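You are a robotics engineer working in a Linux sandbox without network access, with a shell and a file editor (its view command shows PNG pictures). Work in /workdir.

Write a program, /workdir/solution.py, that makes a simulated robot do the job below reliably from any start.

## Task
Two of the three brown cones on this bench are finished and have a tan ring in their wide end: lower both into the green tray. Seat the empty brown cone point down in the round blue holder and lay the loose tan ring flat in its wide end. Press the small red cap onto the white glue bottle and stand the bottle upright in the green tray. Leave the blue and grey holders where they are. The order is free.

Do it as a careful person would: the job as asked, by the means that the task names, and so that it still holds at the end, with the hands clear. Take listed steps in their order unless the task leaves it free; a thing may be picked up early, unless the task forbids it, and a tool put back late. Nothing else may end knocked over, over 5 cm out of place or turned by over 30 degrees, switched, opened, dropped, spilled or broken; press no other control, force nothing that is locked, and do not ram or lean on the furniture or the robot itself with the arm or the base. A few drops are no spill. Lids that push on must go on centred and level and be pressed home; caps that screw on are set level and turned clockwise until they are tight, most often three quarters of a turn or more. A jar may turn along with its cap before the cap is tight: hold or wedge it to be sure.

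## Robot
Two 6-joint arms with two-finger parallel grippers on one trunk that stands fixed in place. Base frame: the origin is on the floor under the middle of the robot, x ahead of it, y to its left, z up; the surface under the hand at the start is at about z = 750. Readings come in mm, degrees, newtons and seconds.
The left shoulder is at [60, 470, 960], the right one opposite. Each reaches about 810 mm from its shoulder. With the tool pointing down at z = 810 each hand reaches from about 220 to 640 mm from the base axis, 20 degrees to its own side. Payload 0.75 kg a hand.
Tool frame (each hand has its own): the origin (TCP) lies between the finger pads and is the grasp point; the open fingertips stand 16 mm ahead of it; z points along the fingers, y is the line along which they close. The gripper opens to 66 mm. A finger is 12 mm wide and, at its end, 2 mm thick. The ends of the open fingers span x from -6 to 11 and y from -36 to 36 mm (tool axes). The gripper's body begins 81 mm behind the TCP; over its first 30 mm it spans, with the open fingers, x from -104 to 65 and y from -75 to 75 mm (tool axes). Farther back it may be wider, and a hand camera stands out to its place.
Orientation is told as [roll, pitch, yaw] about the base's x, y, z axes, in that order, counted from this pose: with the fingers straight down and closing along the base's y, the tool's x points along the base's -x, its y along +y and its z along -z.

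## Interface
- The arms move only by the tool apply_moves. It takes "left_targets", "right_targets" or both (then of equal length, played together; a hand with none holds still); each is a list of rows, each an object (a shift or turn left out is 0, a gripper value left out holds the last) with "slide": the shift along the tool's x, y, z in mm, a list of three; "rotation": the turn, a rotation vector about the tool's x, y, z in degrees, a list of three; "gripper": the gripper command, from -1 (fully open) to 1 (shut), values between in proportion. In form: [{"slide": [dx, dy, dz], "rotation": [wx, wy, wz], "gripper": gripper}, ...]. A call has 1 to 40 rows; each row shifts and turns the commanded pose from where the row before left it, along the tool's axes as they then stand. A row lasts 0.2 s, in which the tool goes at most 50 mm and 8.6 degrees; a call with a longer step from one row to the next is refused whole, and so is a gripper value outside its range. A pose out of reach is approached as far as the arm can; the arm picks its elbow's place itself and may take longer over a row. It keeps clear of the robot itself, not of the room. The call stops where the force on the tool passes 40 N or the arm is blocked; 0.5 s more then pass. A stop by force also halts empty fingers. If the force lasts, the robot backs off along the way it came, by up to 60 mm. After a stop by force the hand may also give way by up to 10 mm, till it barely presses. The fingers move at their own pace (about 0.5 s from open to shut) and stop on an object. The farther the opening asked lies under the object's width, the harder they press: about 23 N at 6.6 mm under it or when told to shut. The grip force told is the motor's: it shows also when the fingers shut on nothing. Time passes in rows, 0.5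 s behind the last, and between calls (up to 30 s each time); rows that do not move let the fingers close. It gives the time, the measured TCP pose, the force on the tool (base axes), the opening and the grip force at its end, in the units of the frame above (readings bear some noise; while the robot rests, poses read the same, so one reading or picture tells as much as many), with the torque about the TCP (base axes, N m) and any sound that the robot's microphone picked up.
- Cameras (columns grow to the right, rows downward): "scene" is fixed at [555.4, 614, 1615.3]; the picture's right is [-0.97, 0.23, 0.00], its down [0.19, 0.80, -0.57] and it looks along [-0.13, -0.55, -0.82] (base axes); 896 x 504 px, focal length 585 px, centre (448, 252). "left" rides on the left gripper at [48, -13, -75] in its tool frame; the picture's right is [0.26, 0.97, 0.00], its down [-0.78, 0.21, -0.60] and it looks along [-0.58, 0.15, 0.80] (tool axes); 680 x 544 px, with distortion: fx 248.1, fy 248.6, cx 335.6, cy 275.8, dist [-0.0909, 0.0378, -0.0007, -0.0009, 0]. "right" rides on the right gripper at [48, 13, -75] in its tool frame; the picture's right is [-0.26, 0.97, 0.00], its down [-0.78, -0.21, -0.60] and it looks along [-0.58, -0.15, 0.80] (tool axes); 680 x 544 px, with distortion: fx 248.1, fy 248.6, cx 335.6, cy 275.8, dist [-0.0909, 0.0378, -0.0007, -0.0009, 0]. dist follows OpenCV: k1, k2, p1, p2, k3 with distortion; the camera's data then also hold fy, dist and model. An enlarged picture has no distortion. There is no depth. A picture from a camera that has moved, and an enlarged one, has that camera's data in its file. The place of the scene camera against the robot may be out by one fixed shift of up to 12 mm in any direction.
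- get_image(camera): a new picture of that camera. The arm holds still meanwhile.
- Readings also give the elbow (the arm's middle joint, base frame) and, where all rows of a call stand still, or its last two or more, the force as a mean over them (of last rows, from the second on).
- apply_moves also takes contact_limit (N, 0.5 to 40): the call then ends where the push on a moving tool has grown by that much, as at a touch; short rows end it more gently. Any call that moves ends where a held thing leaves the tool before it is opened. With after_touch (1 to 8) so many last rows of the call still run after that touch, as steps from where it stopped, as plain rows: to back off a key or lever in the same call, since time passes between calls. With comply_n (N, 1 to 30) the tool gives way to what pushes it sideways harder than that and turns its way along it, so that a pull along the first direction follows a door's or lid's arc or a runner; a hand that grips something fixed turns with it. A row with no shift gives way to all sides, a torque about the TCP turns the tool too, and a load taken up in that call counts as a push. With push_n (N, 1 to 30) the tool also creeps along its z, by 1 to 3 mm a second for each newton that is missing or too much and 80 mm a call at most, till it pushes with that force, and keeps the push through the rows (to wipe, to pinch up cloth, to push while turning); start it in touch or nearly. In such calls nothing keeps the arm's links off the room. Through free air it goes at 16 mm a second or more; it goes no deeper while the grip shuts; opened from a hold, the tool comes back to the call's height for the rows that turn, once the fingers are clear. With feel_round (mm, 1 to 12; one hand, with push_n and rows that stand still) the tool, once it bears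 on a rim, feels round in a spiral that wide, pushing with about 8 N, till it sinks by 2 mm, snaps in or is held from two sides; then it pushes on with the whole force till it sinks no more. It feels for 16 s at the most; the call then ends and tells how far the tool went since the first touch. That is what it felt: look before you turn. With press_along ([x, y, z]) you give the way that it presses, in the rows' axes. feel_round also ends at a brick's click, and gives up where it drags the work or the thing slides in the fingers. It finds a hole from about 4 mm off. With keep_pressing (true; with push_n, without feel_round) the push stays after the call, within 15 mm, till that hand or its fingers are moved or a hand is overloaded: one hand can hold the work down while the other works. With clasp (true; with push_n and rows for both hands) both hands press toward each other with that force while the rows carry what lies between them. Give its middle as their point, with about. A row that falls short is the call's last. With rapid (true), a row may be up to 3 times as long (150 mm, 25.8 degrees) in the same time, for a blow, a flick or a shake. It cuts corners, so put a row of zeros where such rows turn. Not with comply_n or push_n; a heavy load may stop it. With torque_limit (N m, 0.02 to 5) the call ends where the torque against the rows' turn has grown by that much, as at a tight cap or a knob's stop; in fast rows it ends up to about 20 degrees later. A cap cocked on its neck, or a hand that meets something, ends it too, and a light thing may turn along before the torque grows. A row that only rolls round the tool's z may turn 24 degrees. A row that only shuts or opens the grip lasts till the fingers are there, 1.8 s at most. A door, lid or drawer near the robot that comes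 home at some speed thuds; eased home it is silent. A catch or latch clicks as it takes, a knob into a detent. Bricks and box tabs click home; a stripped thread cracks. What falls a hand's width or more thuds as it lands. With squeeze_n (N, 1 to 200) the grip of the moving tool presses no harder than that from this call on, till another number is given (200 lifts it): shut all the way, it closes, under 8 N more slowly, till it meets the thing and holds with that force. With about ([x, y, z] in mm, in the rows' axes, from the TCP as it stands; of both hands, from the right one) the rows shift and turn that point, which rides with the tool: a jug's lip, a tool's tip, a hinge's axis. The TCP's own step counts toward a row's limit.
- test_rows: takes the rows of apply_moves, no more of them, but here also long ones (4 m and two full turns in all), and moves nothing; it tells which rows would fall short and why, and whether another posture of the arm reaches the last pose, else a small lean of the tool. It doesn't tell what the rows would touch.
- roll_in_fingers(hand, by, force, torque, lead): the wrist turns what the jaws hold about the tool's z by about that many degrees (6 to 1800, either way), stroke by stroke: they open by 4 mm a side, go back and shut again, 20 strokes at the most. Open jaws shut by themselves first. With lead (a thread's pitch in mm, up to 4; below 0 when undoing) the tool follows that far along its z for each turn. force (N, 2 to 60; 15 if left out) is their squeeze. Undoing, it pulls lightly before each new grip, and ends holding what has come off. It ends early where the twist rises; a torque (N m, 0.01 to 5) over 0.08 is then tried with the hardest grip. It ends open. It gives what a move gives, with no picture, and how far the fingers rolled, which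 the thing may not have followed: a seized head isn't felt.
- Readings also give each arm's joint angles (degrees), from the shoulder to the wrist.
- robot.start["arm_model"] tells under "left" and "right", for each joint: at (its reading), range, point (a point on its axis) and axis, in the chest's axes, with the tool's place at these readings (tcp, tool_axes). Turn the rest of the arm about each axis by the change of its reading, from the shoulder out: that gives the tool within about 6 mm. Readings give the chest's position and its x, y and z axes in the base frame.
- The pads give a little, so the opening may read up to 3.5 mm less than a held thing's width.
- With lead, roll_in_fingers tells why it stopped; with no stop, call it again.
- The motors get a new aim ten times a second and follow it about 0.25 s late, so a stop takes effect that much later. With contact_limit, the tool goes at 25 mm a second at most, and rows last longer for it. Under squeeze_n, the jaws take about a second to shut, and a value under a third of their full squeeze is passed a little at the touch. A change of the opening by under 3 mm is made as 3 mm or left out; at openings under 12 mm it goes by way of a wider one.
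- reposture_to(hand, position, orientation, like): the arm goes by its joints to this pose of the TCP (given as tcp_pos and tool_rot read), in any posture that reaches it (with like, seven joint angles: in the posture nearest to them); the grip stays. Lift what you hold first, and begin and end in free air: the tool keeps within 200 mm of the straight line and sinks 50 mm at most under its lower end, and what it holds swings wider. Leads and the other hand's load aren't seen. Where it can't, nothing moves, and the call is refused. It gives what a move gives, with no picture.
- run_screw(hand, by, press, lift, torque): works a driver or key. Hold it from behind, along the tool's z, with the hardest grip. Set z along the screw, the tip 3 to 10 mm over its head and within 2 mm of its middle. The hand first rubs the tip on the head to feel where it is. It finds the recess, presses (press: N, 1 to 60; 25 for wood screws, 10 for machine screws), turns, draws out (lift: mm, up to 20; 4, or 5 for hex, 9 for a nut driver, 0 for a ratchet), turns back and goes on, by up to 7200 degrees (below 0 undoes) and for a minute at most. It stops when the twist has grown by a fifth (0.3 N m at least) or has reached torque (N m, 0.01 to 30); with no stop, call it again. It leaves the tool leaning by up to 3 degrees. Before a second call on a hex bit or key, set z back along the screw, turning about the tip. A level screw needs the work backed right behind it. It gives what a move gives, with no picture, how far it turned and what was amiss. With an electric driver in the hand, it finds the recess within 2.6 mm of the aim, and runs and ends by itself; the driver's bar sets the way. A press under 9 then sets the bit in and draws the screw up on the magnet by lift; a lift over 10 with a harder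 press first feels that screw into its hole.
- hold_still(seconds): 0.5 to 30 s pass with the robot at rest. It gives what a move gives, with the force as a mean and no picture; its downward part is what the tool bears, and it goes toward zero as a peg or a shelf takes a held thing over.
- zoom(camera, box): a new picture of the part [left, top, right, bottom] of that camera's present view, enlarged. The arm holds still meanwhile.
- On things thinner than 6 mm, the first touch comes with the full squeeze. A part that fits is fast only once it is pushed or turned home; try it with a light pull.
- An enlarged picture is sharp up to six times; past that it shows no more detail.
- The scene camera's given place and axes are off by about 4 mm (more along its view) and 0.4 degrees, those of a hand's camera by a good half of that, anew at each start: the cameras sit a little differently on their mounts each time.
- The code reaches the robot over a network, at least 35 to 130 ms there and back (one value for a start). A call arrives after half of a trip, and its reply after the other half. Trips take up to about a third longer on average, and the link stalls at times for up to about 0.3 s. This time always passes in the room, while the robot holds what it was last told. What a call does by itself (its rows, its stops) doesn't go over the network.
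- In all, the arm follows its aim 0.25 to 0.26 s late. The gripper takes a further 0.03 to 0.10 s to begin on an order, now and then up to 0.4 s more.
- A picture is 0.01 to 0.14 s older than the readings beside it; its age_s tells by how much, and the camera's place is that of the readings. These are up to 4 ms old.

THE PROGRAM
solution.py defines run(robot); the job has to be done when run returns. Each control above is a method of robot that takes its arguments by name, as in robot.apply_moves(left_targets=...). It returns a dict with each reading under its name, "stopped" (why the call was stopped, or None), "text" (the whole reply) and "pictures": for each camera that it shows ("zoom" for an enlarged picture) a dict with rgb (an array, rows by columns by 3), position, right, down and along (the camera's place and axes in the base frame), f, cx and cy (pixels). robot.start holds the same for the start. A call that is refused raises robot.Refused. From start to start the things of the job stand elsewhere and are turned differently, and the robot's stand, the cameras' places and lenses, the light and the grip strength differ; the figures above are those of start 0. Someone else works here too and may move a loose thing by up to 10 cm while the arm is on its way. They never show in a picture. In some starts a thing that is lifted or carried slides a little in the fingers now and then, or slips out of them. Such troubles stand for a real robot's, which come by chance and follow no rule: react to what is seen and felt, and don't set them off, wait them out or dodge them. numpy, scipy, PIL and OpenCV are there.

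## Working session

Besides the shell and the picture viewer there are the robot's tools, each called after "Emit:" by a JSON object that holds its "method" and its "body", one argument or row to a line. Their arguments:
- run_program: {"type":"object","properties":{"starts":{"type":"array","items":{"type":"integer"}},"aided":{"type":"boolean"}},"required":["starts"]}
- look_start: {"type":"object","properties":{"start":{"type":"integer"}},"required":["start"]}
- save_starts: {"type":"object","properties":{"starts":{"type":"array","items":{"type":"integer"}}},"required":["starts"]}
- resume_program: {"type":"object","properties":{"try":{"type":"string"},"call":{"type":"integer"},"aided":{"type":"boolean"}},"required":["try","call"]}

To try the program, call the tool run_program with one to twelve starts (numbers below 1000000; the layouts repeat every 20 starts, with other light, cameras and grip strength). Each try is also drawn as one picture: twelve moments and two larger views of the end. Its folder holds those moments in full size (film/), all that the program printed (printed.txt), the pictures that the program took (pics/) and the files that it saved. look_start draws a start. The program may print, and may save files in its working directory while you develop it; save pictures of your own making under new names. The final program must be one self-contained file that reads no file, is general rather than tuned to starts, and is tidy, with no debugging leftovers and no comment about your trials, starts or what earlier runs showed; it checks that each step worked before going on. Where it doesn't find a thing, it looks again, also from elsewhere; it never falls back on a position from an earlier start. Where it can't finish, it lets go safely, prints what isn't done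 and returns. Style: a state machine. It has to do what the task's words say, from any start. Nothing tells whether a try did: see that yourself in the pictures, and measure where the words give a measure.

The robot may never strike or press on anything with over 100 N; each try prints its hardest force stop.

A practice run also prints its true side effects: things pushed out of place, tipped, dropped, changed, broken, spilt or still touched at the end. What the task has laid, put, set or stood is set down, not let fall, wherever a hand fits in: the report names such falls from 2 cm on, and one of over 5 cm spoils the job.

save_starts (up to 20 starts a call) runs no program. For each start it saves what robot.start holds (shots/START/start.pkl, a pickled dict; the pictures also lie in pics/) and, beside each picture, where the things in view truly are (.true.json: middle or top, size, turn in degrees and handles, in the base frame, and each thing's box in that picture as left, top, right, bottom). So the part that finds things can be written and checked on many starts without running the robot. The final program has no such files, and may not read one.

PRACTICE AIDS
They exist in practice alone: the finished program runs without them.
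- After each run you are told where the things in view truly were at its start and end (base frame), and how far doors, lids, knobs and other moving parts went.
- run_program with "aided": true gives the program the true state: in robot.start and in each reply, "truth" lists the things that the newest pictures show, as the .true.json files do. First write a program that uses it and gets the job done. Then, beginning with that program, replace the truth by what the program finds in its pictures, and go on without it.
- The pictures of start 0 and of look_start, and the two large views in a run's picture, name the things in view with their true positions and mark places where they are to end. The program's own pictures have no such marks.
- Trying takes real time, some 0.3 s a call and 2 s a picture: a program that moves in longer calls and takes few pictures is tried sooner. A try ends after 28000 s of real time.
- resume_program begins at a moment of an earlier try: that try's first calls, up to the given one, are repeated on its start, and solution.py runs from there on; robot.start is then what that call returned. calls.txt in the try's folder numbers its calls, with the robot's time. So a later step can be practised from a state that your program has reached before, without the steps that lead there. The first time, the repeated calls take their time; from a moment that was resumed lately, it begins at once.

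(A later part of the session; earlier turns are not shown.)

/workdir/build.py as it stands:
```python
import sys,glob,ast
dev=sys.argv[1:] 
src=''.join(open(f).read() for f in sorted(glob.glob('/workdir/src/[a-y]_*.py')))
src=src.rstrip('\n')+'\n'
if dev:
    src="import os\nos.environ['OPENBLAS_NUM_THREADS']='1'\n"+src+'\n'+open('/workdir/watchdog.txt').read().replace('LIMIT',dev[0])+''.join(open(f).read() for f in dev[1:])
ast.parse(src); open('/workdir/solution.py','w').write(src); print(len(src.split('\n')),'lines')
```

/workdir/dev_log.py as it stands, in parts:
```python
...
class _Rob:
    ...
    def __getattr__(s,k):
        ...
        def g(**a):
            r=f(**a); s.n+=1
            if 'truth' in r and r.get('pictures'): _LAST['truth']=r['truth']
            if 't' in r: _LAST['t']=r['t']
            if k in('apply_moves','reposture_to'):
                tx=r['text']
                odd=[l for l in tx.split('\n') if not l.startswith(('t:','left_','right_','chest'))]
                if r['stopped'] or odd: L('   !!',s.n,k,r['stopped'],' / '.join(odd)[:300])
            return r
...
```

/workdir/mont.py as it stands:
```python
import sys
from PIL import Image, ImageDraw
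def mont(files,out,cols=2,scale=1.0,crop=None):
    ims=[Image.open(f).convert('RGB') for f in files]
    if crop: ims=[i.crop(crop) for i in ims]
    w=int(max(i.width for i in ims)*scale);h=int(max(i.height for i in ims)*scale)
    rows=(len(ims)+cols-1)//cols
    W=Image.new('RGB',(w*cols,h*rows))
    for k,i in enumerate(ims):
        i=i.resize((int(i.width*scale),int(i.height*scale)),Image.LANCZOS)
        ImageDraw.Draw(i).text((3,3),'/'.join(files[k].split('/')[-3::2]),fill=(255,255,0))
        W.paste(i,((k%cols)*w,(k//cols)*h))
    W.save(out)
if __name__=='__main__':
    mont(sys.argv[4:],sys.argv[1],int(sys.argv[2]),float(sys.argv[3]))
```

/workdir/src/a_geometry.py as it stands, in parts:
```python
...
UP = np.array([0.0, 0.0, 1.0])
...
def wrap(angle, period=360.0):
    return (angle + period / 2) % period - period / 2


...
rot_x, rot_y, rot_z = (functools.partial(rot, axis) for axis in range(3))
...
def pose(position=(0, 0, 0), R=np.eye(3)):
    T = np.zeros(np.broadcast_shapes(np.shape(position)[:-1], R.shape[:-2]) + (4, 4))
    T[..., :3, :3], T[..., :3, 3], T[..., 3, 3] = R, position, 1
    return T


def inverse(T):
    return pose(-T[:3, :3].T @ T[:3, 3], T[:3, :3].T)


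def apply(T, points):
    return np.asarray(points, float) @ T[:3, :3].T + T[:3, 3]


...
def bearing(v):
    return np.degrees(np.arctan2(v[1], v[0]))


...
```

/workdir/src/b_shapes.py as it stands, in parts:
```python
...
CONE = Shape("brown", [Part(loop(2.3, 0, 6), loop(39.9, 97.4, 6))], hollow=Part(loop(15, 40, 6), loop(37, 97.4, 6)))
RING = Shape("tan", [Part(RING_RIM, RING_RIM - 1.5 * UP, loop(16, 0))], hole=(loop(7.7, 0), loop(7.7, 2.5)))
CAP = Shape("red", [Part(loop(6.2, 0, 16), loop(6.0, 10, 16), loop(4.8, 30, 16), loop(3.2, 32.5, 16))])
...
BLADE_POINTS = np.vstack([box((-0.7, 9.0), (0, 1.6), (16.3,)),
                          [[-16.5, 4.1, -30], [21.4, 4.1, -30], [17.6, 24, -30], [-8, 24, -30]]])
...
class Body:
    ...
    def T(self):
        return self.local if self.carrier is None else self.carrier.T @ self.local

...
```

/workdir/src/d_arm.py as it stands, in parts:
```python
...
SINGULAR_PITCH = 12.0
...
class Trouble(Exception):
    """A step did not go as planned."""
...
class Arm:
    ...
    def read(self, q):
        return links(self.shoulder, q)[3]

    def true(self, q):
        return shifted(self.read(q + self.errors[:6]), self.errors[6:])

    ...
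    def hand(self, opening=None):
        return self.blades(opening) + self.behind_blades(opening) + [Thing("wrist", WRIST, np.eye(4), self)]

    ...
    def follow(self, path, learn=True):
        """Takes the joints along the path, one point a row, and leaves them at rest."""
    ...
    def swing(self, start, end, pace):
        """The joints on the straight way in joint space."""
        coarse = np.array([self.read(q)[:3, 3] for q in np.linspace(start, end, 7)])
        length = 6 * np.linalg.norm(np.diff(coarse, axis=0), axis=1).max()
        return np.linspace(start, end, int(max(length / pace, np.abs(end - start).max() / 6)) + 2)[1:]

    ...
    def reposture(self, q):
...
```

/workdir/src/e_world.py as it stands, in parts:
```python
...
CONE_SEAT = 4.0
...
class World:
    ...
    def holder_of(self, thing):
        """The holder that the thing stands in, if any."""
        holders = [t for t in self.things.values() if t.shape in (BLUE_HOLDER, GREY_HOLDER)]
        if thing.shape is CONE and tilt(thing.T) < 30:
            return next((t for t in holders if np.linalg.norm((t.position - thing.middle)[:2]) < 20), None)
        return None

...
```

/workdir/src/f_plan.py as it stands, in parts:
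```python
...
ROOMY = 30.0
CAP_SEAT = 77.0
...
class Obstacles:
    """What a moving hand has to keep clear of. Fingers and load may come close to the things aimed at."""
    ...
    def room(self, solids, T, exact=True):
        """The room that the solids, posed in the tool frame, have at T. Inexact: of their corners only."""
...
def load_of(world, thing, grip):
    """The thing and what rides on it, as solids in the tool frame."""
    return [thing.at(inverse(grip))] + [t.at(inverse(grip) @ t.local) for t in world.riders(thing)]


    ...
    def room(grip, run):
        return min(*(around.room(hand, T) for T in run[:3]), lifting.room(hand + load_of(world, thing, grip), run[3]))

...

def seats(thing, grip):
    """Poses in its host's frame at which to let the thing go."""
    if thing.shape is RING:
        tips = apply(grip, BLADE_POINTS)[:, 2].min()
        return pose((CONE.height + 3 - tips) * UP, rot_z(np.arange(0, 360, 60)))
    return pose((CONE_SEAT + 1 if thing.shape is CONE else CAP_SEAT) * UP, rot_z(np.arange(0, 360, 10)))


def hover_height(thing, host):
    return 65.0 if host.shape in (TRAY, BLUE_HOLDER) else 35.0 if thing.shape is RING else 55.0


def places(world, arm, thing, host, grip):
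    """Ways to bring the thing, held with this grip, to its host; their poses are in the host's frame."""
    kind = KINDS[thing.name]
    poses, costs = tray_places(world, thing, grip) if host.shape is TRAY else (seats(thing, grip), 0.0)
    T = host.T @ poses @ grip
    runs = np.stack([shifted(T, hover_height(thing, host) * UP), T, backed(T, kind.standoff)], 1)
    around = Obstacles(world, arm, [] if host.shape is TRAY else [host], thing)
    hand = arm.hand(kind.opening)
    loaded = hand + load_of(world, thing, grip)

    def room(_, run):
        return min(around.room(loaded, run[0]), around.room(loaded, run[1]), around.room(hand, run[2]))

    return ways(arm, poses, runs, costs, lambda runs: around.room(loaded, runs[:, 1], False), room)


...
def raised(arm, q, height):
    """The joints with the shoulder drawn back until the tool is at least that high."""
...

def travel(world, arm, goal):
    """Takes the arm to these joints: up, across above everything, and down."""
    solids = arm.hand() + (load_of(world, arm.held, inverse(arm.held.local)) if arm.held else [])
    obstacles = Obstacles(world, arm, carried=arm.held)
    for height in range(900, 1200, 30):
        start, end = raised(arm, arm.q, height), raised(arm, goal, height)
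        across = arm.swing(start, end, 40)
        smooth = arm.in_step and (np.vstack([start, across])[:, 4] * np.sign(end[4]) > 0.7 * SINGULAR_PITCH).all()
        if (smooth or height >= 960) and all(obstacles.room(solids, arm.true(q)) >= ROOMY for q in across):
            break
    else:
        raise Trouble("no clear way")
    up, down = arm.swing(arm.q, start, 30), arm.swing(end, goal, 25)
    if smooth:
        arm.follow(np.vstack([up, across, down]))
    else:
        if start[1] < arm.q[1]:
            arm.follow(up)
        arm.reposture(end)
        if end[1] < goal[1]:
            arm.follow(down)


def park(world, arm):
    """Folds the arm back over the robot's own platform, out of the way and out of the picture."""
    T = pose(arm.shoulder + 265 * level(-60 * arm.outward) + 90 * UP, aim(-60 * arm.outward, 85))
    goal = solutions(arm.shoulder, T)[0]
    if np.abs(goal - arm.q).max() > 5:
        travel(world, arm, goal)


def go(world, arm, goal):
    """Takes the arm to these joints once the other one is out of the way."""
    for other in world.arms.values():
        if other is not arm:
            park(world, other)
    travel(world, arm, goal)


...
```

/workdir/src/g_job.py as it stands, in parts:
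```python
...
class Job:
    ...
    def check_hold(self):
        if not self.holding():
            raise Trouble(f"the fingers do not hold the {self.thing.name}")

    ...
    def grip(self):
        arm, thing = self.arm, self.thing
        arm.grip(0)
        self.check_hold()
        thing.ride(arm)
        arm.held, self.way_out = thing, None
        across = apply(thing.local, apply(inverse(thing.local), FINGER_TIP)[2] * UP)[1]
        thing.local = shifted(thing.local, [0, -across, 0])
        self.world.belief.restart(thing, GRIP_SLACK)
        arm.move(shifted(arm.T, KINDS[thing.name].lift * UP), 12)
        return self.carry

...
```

```bash
cd /workdir; cut -c1-260 runs/008_start10/log.txt | head -70; cat > am.py <<'E'
import sys,glob
from mont import mont
d=glob.glob(f'/workdir/runs/{int(sys.argv[1]):03d}_start{sys.argv[2]}')[0]; ks=[int(k) for k in sys.argv[5:]]
fs=[f'{d}/a{k:03d}.jpg' for k in ks] or sorted(glob.glob(d+'/a*.jpg'))
from PIL import Image, ImageDraw
ims=[Image.open(f) for f in fs]; cols=int(sys.argv[3]); sc=float(sys.argv[4]); w,h=int(680*sc),int(430*sc)
W=Image.new('RGB',(w*cols,h*((len(ims)+cols-1)//cols)))
for k,(f,i) in enumerate(zip(fs,ims)):
    i=i.crop((0,0,680,430)) if i.width==680 else i.crop((50,0,847,504))
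    i=i.resize((w,h),Image.LANCZOS); ImageDraw.Draw(i).text((3,3),f[-7:-4],fill=(255,255,0)); W.paste(i,((k%cols)*w,(k//cols)*h))
W.save('/workdir/pics/m.png')
E
python am.py 8 10 3 0.8 1 2 3 4 5 6 7 8 9
```

```text
== survey None call 0 t None real 0
 look 1 scene 0.0s   
  find tray True 0.2s 0.72 [568.3   8.  774.9]  e[-2 -6  0] t0/0
  find blue holder True 0.0s 0.73 [351.7 155.8 775.1]  e[-3 -8 -1] t0/0
  find grey holder True 0.1s 0.77 [ 399.5 -183.2  775. ]  e[ 0 -7 -1] t0/0
  find first cone True 0.1s 1.00 [ 399.1 -183.5  802.6]  e[-1 -7 -1] t0/0
  find second cone True 0.1s 0.98 [350.1 156.  802.6]  e[-5 -8 -1] t0/0
  find empty cone True 0.1s 0.70 [593.9 216.4 798.7]  e[-4 -7  0] t0/0
  find ring True 0.1s 0.93 [419.4 350.3 757.6]  e[-6 -8  0] t0/0
  find cap True 0.1s 0.89 [345.6  61.9 766.3]  e[-4 -8 -1] t0/0
  find bottle True 0.5s 0.83 [343.1 -74.2 804. ]  e[-3 -8  0] t0/0
   !! 4 apply_moves None left joints allow a turn about the tool's z of: [170.0, -170.0]
 look 2 left 0.2s tray 0.7 0.48 | blue 0.7 0.97 | firs 0.7 0.90 | empt 0.2 0.85 | ring 1.0 0.81 | cap 1.0 0.99 | bott 0.4 0.33  
   !! 6 apply_moves None left joints allow a turn about the tool's z of: [170.0, -170.0]
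   !! 7 apply_moves None right joints allow a turn about the tool's z of: [170.0, -170.0]
 look 3 right 0.2s tray 0.7 0.51 | blue 0.5 1.00 | grey 0.7 0.89 | seco 0.7 0.86 | empt 0.5 0.73 | cap 1.0 1.00 | bott 1.0 0.57  
== choose None call 8 t 14.2 real 22
   way first cone left 5.8 [ -8.  28. 133.  92. -67. -19.]
== approach first cone call 8 t 14.2 real 23
   !! 9 apply_moves None left joints allow a turn about the tool's z of: [170.0, -170.0]
   grip 66.0 -> 66.0 0.1
   !! 10 apply_moves None right joints allow a turn about the tool's z of: [170.0, -170.0]
   !! 12 apply_moves None left joints allow a turn about the tool's z of: [190.0, -150.0]
 look 4 left 0.2s tray 0.8 0.61 e[-1 -5  0] t0/0 | blue 0.9 0.79 | firs 0.7 0.87 e[-2 -5 -1] t0/0 | empt 0.1 0.85  
     errors [ 1.1  0.1  0.1 -3.8 -1.5 -0.8 -5.9 -1.4  1.7] in tool [ 9.2  1.6 95.8] axis [-94.   1. -33.] doubt 1.1
   !! 14 apply_moves None left joints allow a turn about the tool's z of: [190.0, -150.0]
   move [352.1 243.  848. ] calls 14..14 miss 2.8 [ 0.8  0.7 -2.5  0.2 -0.1  0.1] F [ 3.6 -0.3 -2.2]
   !! 15 apply_moves None left joints allow a turn about the tool's z of: [190.0, -150.0]
   move [352.5 204.4 833.5] calls 15..15 miss 0.8 [-0.5 -0.7 -0.   0.2 -0.2  0.1] F [-0.6  0.   0.6]
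 look 5 left 0.1s tray 0.6 0.71 e[-1 -5  0] t0/0 | blue 0.8 0.73 | firs 0.7 0.87 e[-2 -5 -1] t0/0  
     errors [ 1.1  0.   0.1 -3.8 -1.4 -0.7 -6.  -2.1  1.4] in tool [12.9  0.6 52. ] axis [-94.   0. -35.] doubt 0.8
   !! 17 apply_moves None left joints allow a turn about the tool's z of: [190.0, -150.0]
   move [352.9 172.9 821.6] calls 17..17 miss 1.2 [ 0.8 -0.7  0.3  0.1 -0.1  0.1] F [-0.8  0.4 -0.5]
 look 6 left 0.1s tray 0.5 0.81 e[-1 -5  0] t0/0 | blue 0.6 0.67 | firs 0.7 0.63 e[-2 -5 -1] t0/0  
     errors [ 1.1  0.   0.1 -3.9 -1.4 -0.8 -6.2 -2.5  1.1] in tool [13.4 -1.  18.6] axis [-94.   0. -35.] doubt 0.7
== grip first cone call 18 t 32.5 real 50
   !! 19 apply_moves None left joints allow a turn about the tool's z of: [190.0, -150.0]
   grip 0 -> 51.5 23.6
   !! 20 apply_moves None left joints allow a turn about the tool's z of: [200.0, -140.0]
   move [353.8 171.8 881.6] calls 20..20 miss 1.5 [-0.8 -0.5 -1.2 -0.1 -0.1 -0.2] F [-2.2  2.  -0.7]
== carry first cone call 20 t 36.7 real 56
 look 7 left 0.1s tray 0.6 0.50 e[-1 -5  0] t0/0 | blue 0.3 0.77 | firs 0.8 0.74 e[-2 -5 -2] t0/0 | cap 0.5 0.69 | bott 0.4 0.51  
     errors [ 1.1 -0.1  0.3 -3.9 -1.5 -0.7 -6.  -2.7  0.4] in tool [13.2  0.1 18.2] axis [-93.  -0. -36.] doubt 1.3
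   !! 22 apply_moves None left joints allow a turn about the tool's z of: [200.0, -140.0]
TROUBLE refused: it found no way there; nothing moved
== recover first cone call 22 t 39.2 real 63
== carry first cone call 22 t 39.2 real 63
 look 8 left 0.1s tray 0.4 0.72 e[-1 -5  0] t0/0 | grey 0.5 0.30 | firs 0.8 0.71 e[-2 -5 -1] t12/12 | seco 0.3 0.46 | bott 0.8 0.62  
     errors [ 1.1 -0.1  0.2 -3.8 -1.5 -0.6 -6.2 -2.6  0.8] in tool [13.2  0.1 18.2] axis [-93.  -0. -36.] doubt 1.3
TROUBLE refused: it found no way there; nothing moved
== recover first cone call 23 t 39.2 real 65
== carry first cone call 23 t 39.2 real 65
 look 9 left 0.1s tray 0.4 0.68 e[-1 -5  0] t0/0 | grey 0.5 0.60 | firs 0.8 0.70 e[-2 -5 -1] t12/12 | seco 0.3 0.39 | bott 0.8 0.56  
     errors [ 1.1 -0.1  0.2 -3.9 -1.5 -0.7 -6.2 -2.5  0.6] in tool [13.3  0.1 18.2] axis [-93.   0. -36.] doubt 1.3
TROUBLE refused: it found no way there; nothing moved
== recover first cone call 24 t 39.2 real 68
== carry first cone call 24 t 39.2 real 68
 look 10 left 0.1s tray 0.4 0.77 e[-1 -5  0] t0/0 | grey 0.5 0.61 | firs 0.8 0.69 e[-2 -5 -1] t12/12 | seco 0.3 0.48 | bott 0.8 0.69  
     errors [ 1.1 -0.1  0.2 -3.9 -1.6 -0.7 -6.2 -2.5  0.6] in tool [13.3  0.1 18.2] axis [-93.   0. -36.] doubt 1.3
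TROUBLE refused: it found no way there; nothing moved
== recover first cone call 25 t 39.2 real 71
== carry first cone call 25 t 39.2 real 71
 look 11 left 0.1s tray 0.4 0.81 e[-1 -5  0] t0/0 | grey 0.5 0.60 | firs 0.8 0.69 e[-2 -5 -1] t12/12 | seco 0.3 0.47 | bott 0.8 0.71  
     errors [ 1.1 -0.1  0.2 -3.9 -1.6 -0.7 -6.1 -2.5  0.7] in tool [13.3  0.1 18.2] axis [-93.  -0. -36.] doubt 1.3
TROUBLE refused: it found no way there; nothing moved
== recover first cone call 26 t 39.2 real 73
== carry first cone call 26 t 39.2 real 73
 look 12 left 0.1s tray 0.4 0.86 e[-1 -5  0] t0/0 | grey 0.5 0.63 | firs 0.8 0.70 e[-2 -6 -1] t12/12 | seco 0.3 0.50 | bott 0.8 0.73  
     errors [ 1.1 -0.1  0.2 -3.9 -1.6 -0.8 -6.1 -2.5  0.8] in tool [13.3  0.1 18.2] axis [-93.  -0. -36.] doubt 1.3
TROUBLE refused: it found no way there; nothing moved
```

View /workdir/pics/m.png

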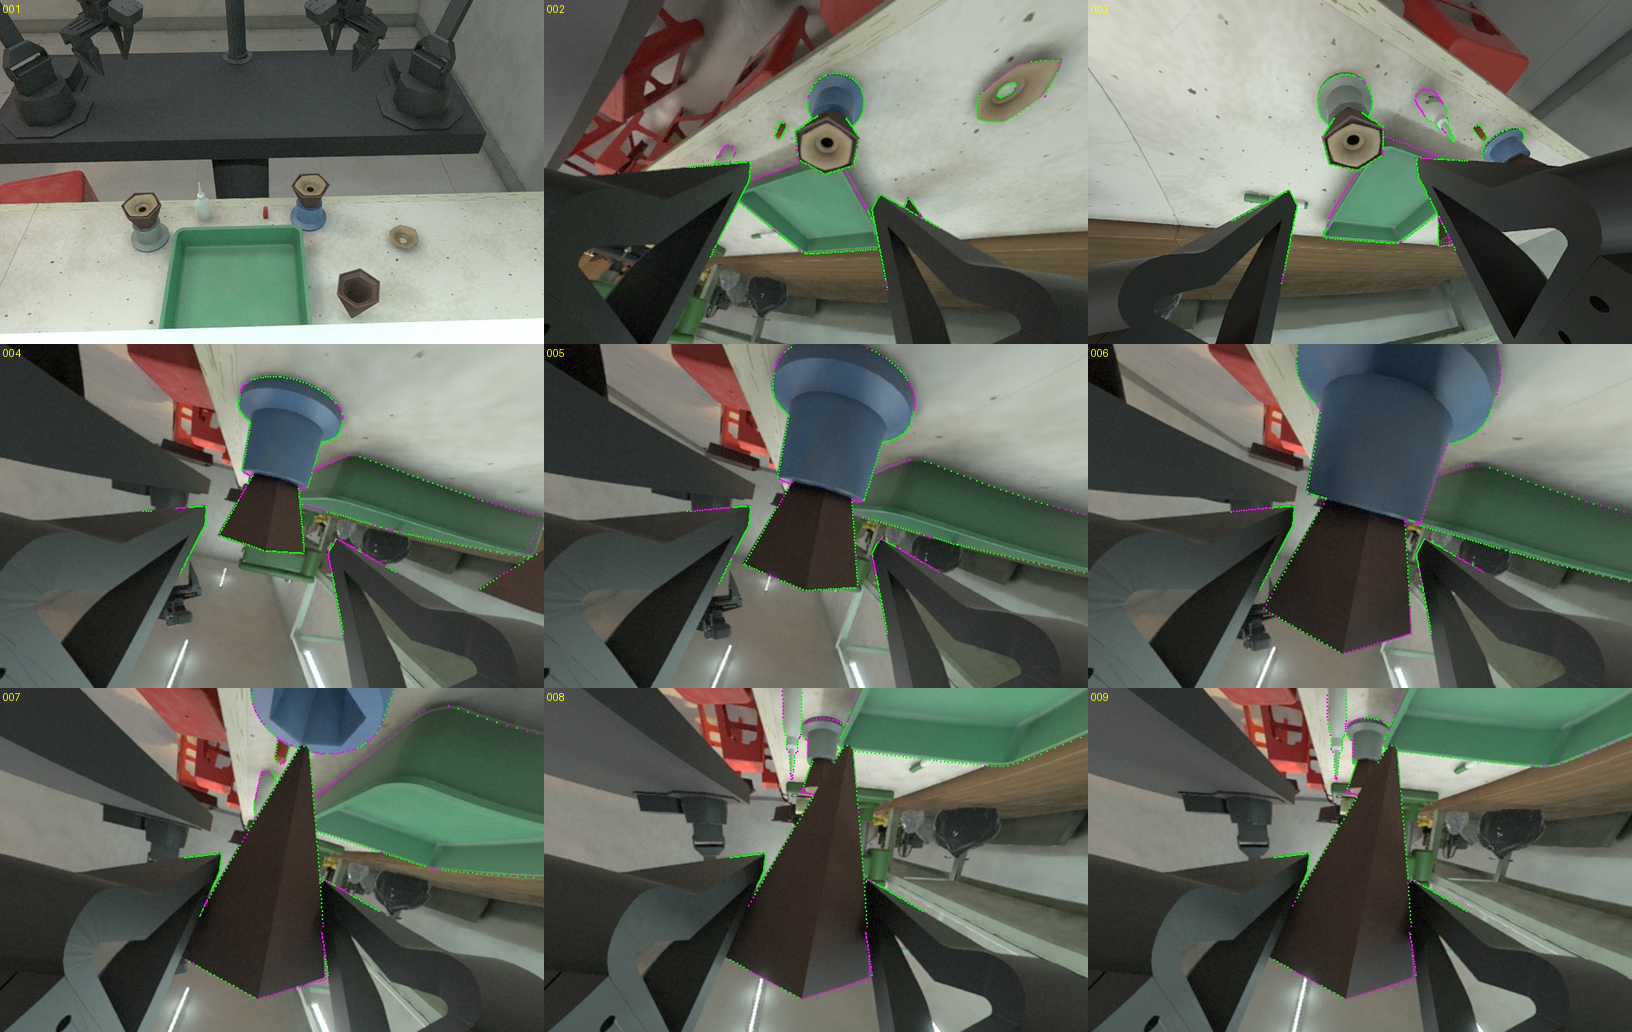

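```bash
cd /workdir; python - <<'E'
p='src/f_plan.py'; s=open(p).read()
a=s.index('def travel('); b=s.index('def park(')
s=s[:a]+'''def stretches(arm, start, end):
    """The joint path, cut in two where the wrist would straighten, which rows cannot pass."""
    if start[4] * end[4] > 0:
        return [arm.swing(start, end, 40)]
    straight = start + (end - start) * start[4] / (start[4] - end[4])
    bend = 0.8 * SINGULAR_PITCH * np.sign(end[4]) * np.eye(6)[4]
    return [arm.swing(start, straight - bend, 40), np.vstack([straight + bend, arm.swing(straight + bend, end, 40)])]


def travel(world, arm, goal):
    """Takes the arm to these joints: up, across above everything, and down."""
    solids = arm.hand() + (load_of(world, arm.held, inverse(arm.held.local)) if arm.held else [])
    obstacles = Obstacles(world, arm, carried=arm.held)
    for height in range(900, 1200, 30):
        start, end = raised(arm, arm.q, height), raised(arm, goal, height)
        across = stretches(arm, start, end)
        if all(obstacles.room(solids, arm.true(q)) >= ROOMY for q in np.vstack(across)):
            break
    else:
        raise Trouble("no clear way")
    up = arm.swing(arm.q, start, 30) if start[1] < arm.q[1] else np.zeros((0, 6))
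    if not arm.in_step:
        if len(up):
            arm.follow(up)
        arm.reposture(start)
    else:
        across[0] = np.vstack([up, across[0]])
    across[-1] = np.vstack([across[-1], arm.swing(end, goal, 25)])
    arm.follow(across[0])
    for stretch in across[1:]:
        arm.reposture(stretch[0])
        arm.follow(stretch[1:])


'''+s[b:]
s=s.replace('''def seats(thing, grip):
    """Poses in its host's frame at which to let the thing go."""
    if thing.shape is RING:
        tips = apply(grip, BLADE_POINTS)[:, 2].min()
        return pose((CONE.height + 3 - tips) * UP, rot_z(np.arange(0, 360, 60)))
    return pose((CONE_SEAT + 1 if thing.shape is CONE else CAP_SEAT) * UP, rot_z(np.arange(0, 360, 10)))
''','''def seats(thing, grip):
    """Poses in its host's frame at which to let the thing go, with the cost of meeting a socket askew."""
    if thing.shape is RING:
        tips = apply(grip, BLADE_POINTS)[:, 2].min()
        return pose((CONE.height + 3 - tips) * UP, rot_z(np.arange(0, 360, 60))), 0.0
    turns = np.arange(0, 360, 10)
    if thing.shape is CAP:
        return pose(CAP_SEAT * UP, rot_z(turns)), 0.0
    askew = np.abs(wrap(turns, 60))
    return pose((CONE_SEAT + 1 + askew[:, None] / 4) * UP, rot_z(turns)), 0.8 * askew
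''').replace("else (seats(thing, grip), 0.0)","else seats(thing, grip)")
open(p,'w').write(s)
p='src/g_job.py'; s=open(p).read()
s=s.replace('''        arm.grip(0)
        self.check_hold()
''','''        arm.grip(0)
        self.check_hold()
        holder = self.world.holder_of(thing)
        if holder:
            holder.local = pose(holder.position, rot_z(bearing(thing.T[:3, 0])))
''')
open(p,'w').write(s)
p='dev_log.py'; s=open(p).read()
s=s.replace("('t:','left_','right_','chest')","('t:','left_','right_','chest','left joints allow','right joints allow')")
open(p,'w').write(s)
E
python build.py 1500 dev_log.py; python -c "
from PIL import Image
Image.open('/workdir/runs/008_start10/s007.png').crop((280,0,520,130)).resize((960,520),Image.LANCZOS).save('/workdir/pics/m.png')"
```

```text
1746 lines
```

Emit:
{"method": "run_program", "body": {
  "starts": [10],
  "aided": true
}}

```text
start 10: the program ran to its end; ended at 334 s after 191 calls; force stops 0; side effects: none; picture: runs/009_start10/film.png
truly, at the start (base frame, mm): finished cone middle [355.0, 164.0, 804.0], turned -90.0 degrees; green packing tray middle [570.0, 14.0, 775.0], turned -90.0 degrees; finished cone middle [400.0, -176.0, 804.0], turned -90.0 degrees; brown cone middle [598.0, 223.0, 799.0], turned 106.0 degrees; blue cone holder top [355.0, 164.0, 755.0], turned -90.0 degrees; tan ring middle [425.0, 358.0, 758.0], turned 122.0 degrees; glue bottle middle [346.0, -66.0, 804.0], turned -72.0 degrees; green packing tray top [570.0, 14.0, 754.0], turned -90.0 degrees; cone holder middle [400.0, -176.0, 776.0], turned -90.0 degrees; glue bottle cap middle [350.0, 70.0, 767.0], turned -90.0 degrees; cone holder middle [355.0, 164.0, 776.0], turned -90.0 degrees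; marker pen middle [650.0, -236.0, 759.0], turned -90.0 degrees
truly, at the end (base frame, mm): finished cone middle [546.0, 37.0, 772.0], turned 13.0 degrees; green packing tray middle [570.0, 14.0, 775.0], turned -90.0 degrees; finished cone middle [509.0, -34.0, 772.0], turned 145.0 degrees; brown cone middle [355.0, 163.0, 804.0], turned 31.0 degrees; blue cone holder top [355.0, 162.0, 755.0], turned -89.0 degrees; tan ring middle [355.0, 162.0, 845.0], turned 91.0 degrees; glue bottle middle [470.0, 33.0, 808.0], turned -116.0 degrees; green packing tray top [570.0, 14.0, 754.0], turned -90.0 degrees; cone holder middle [355.0, 162.0, 776.0], turned -89.0 degrees; cone holder middle [399.0, -176.0, 776.0], turned -90.0 degrees; glue bottle cap middle [470.0, 33.0, 850.0], turned -126.0 degrees
The job is done.
```

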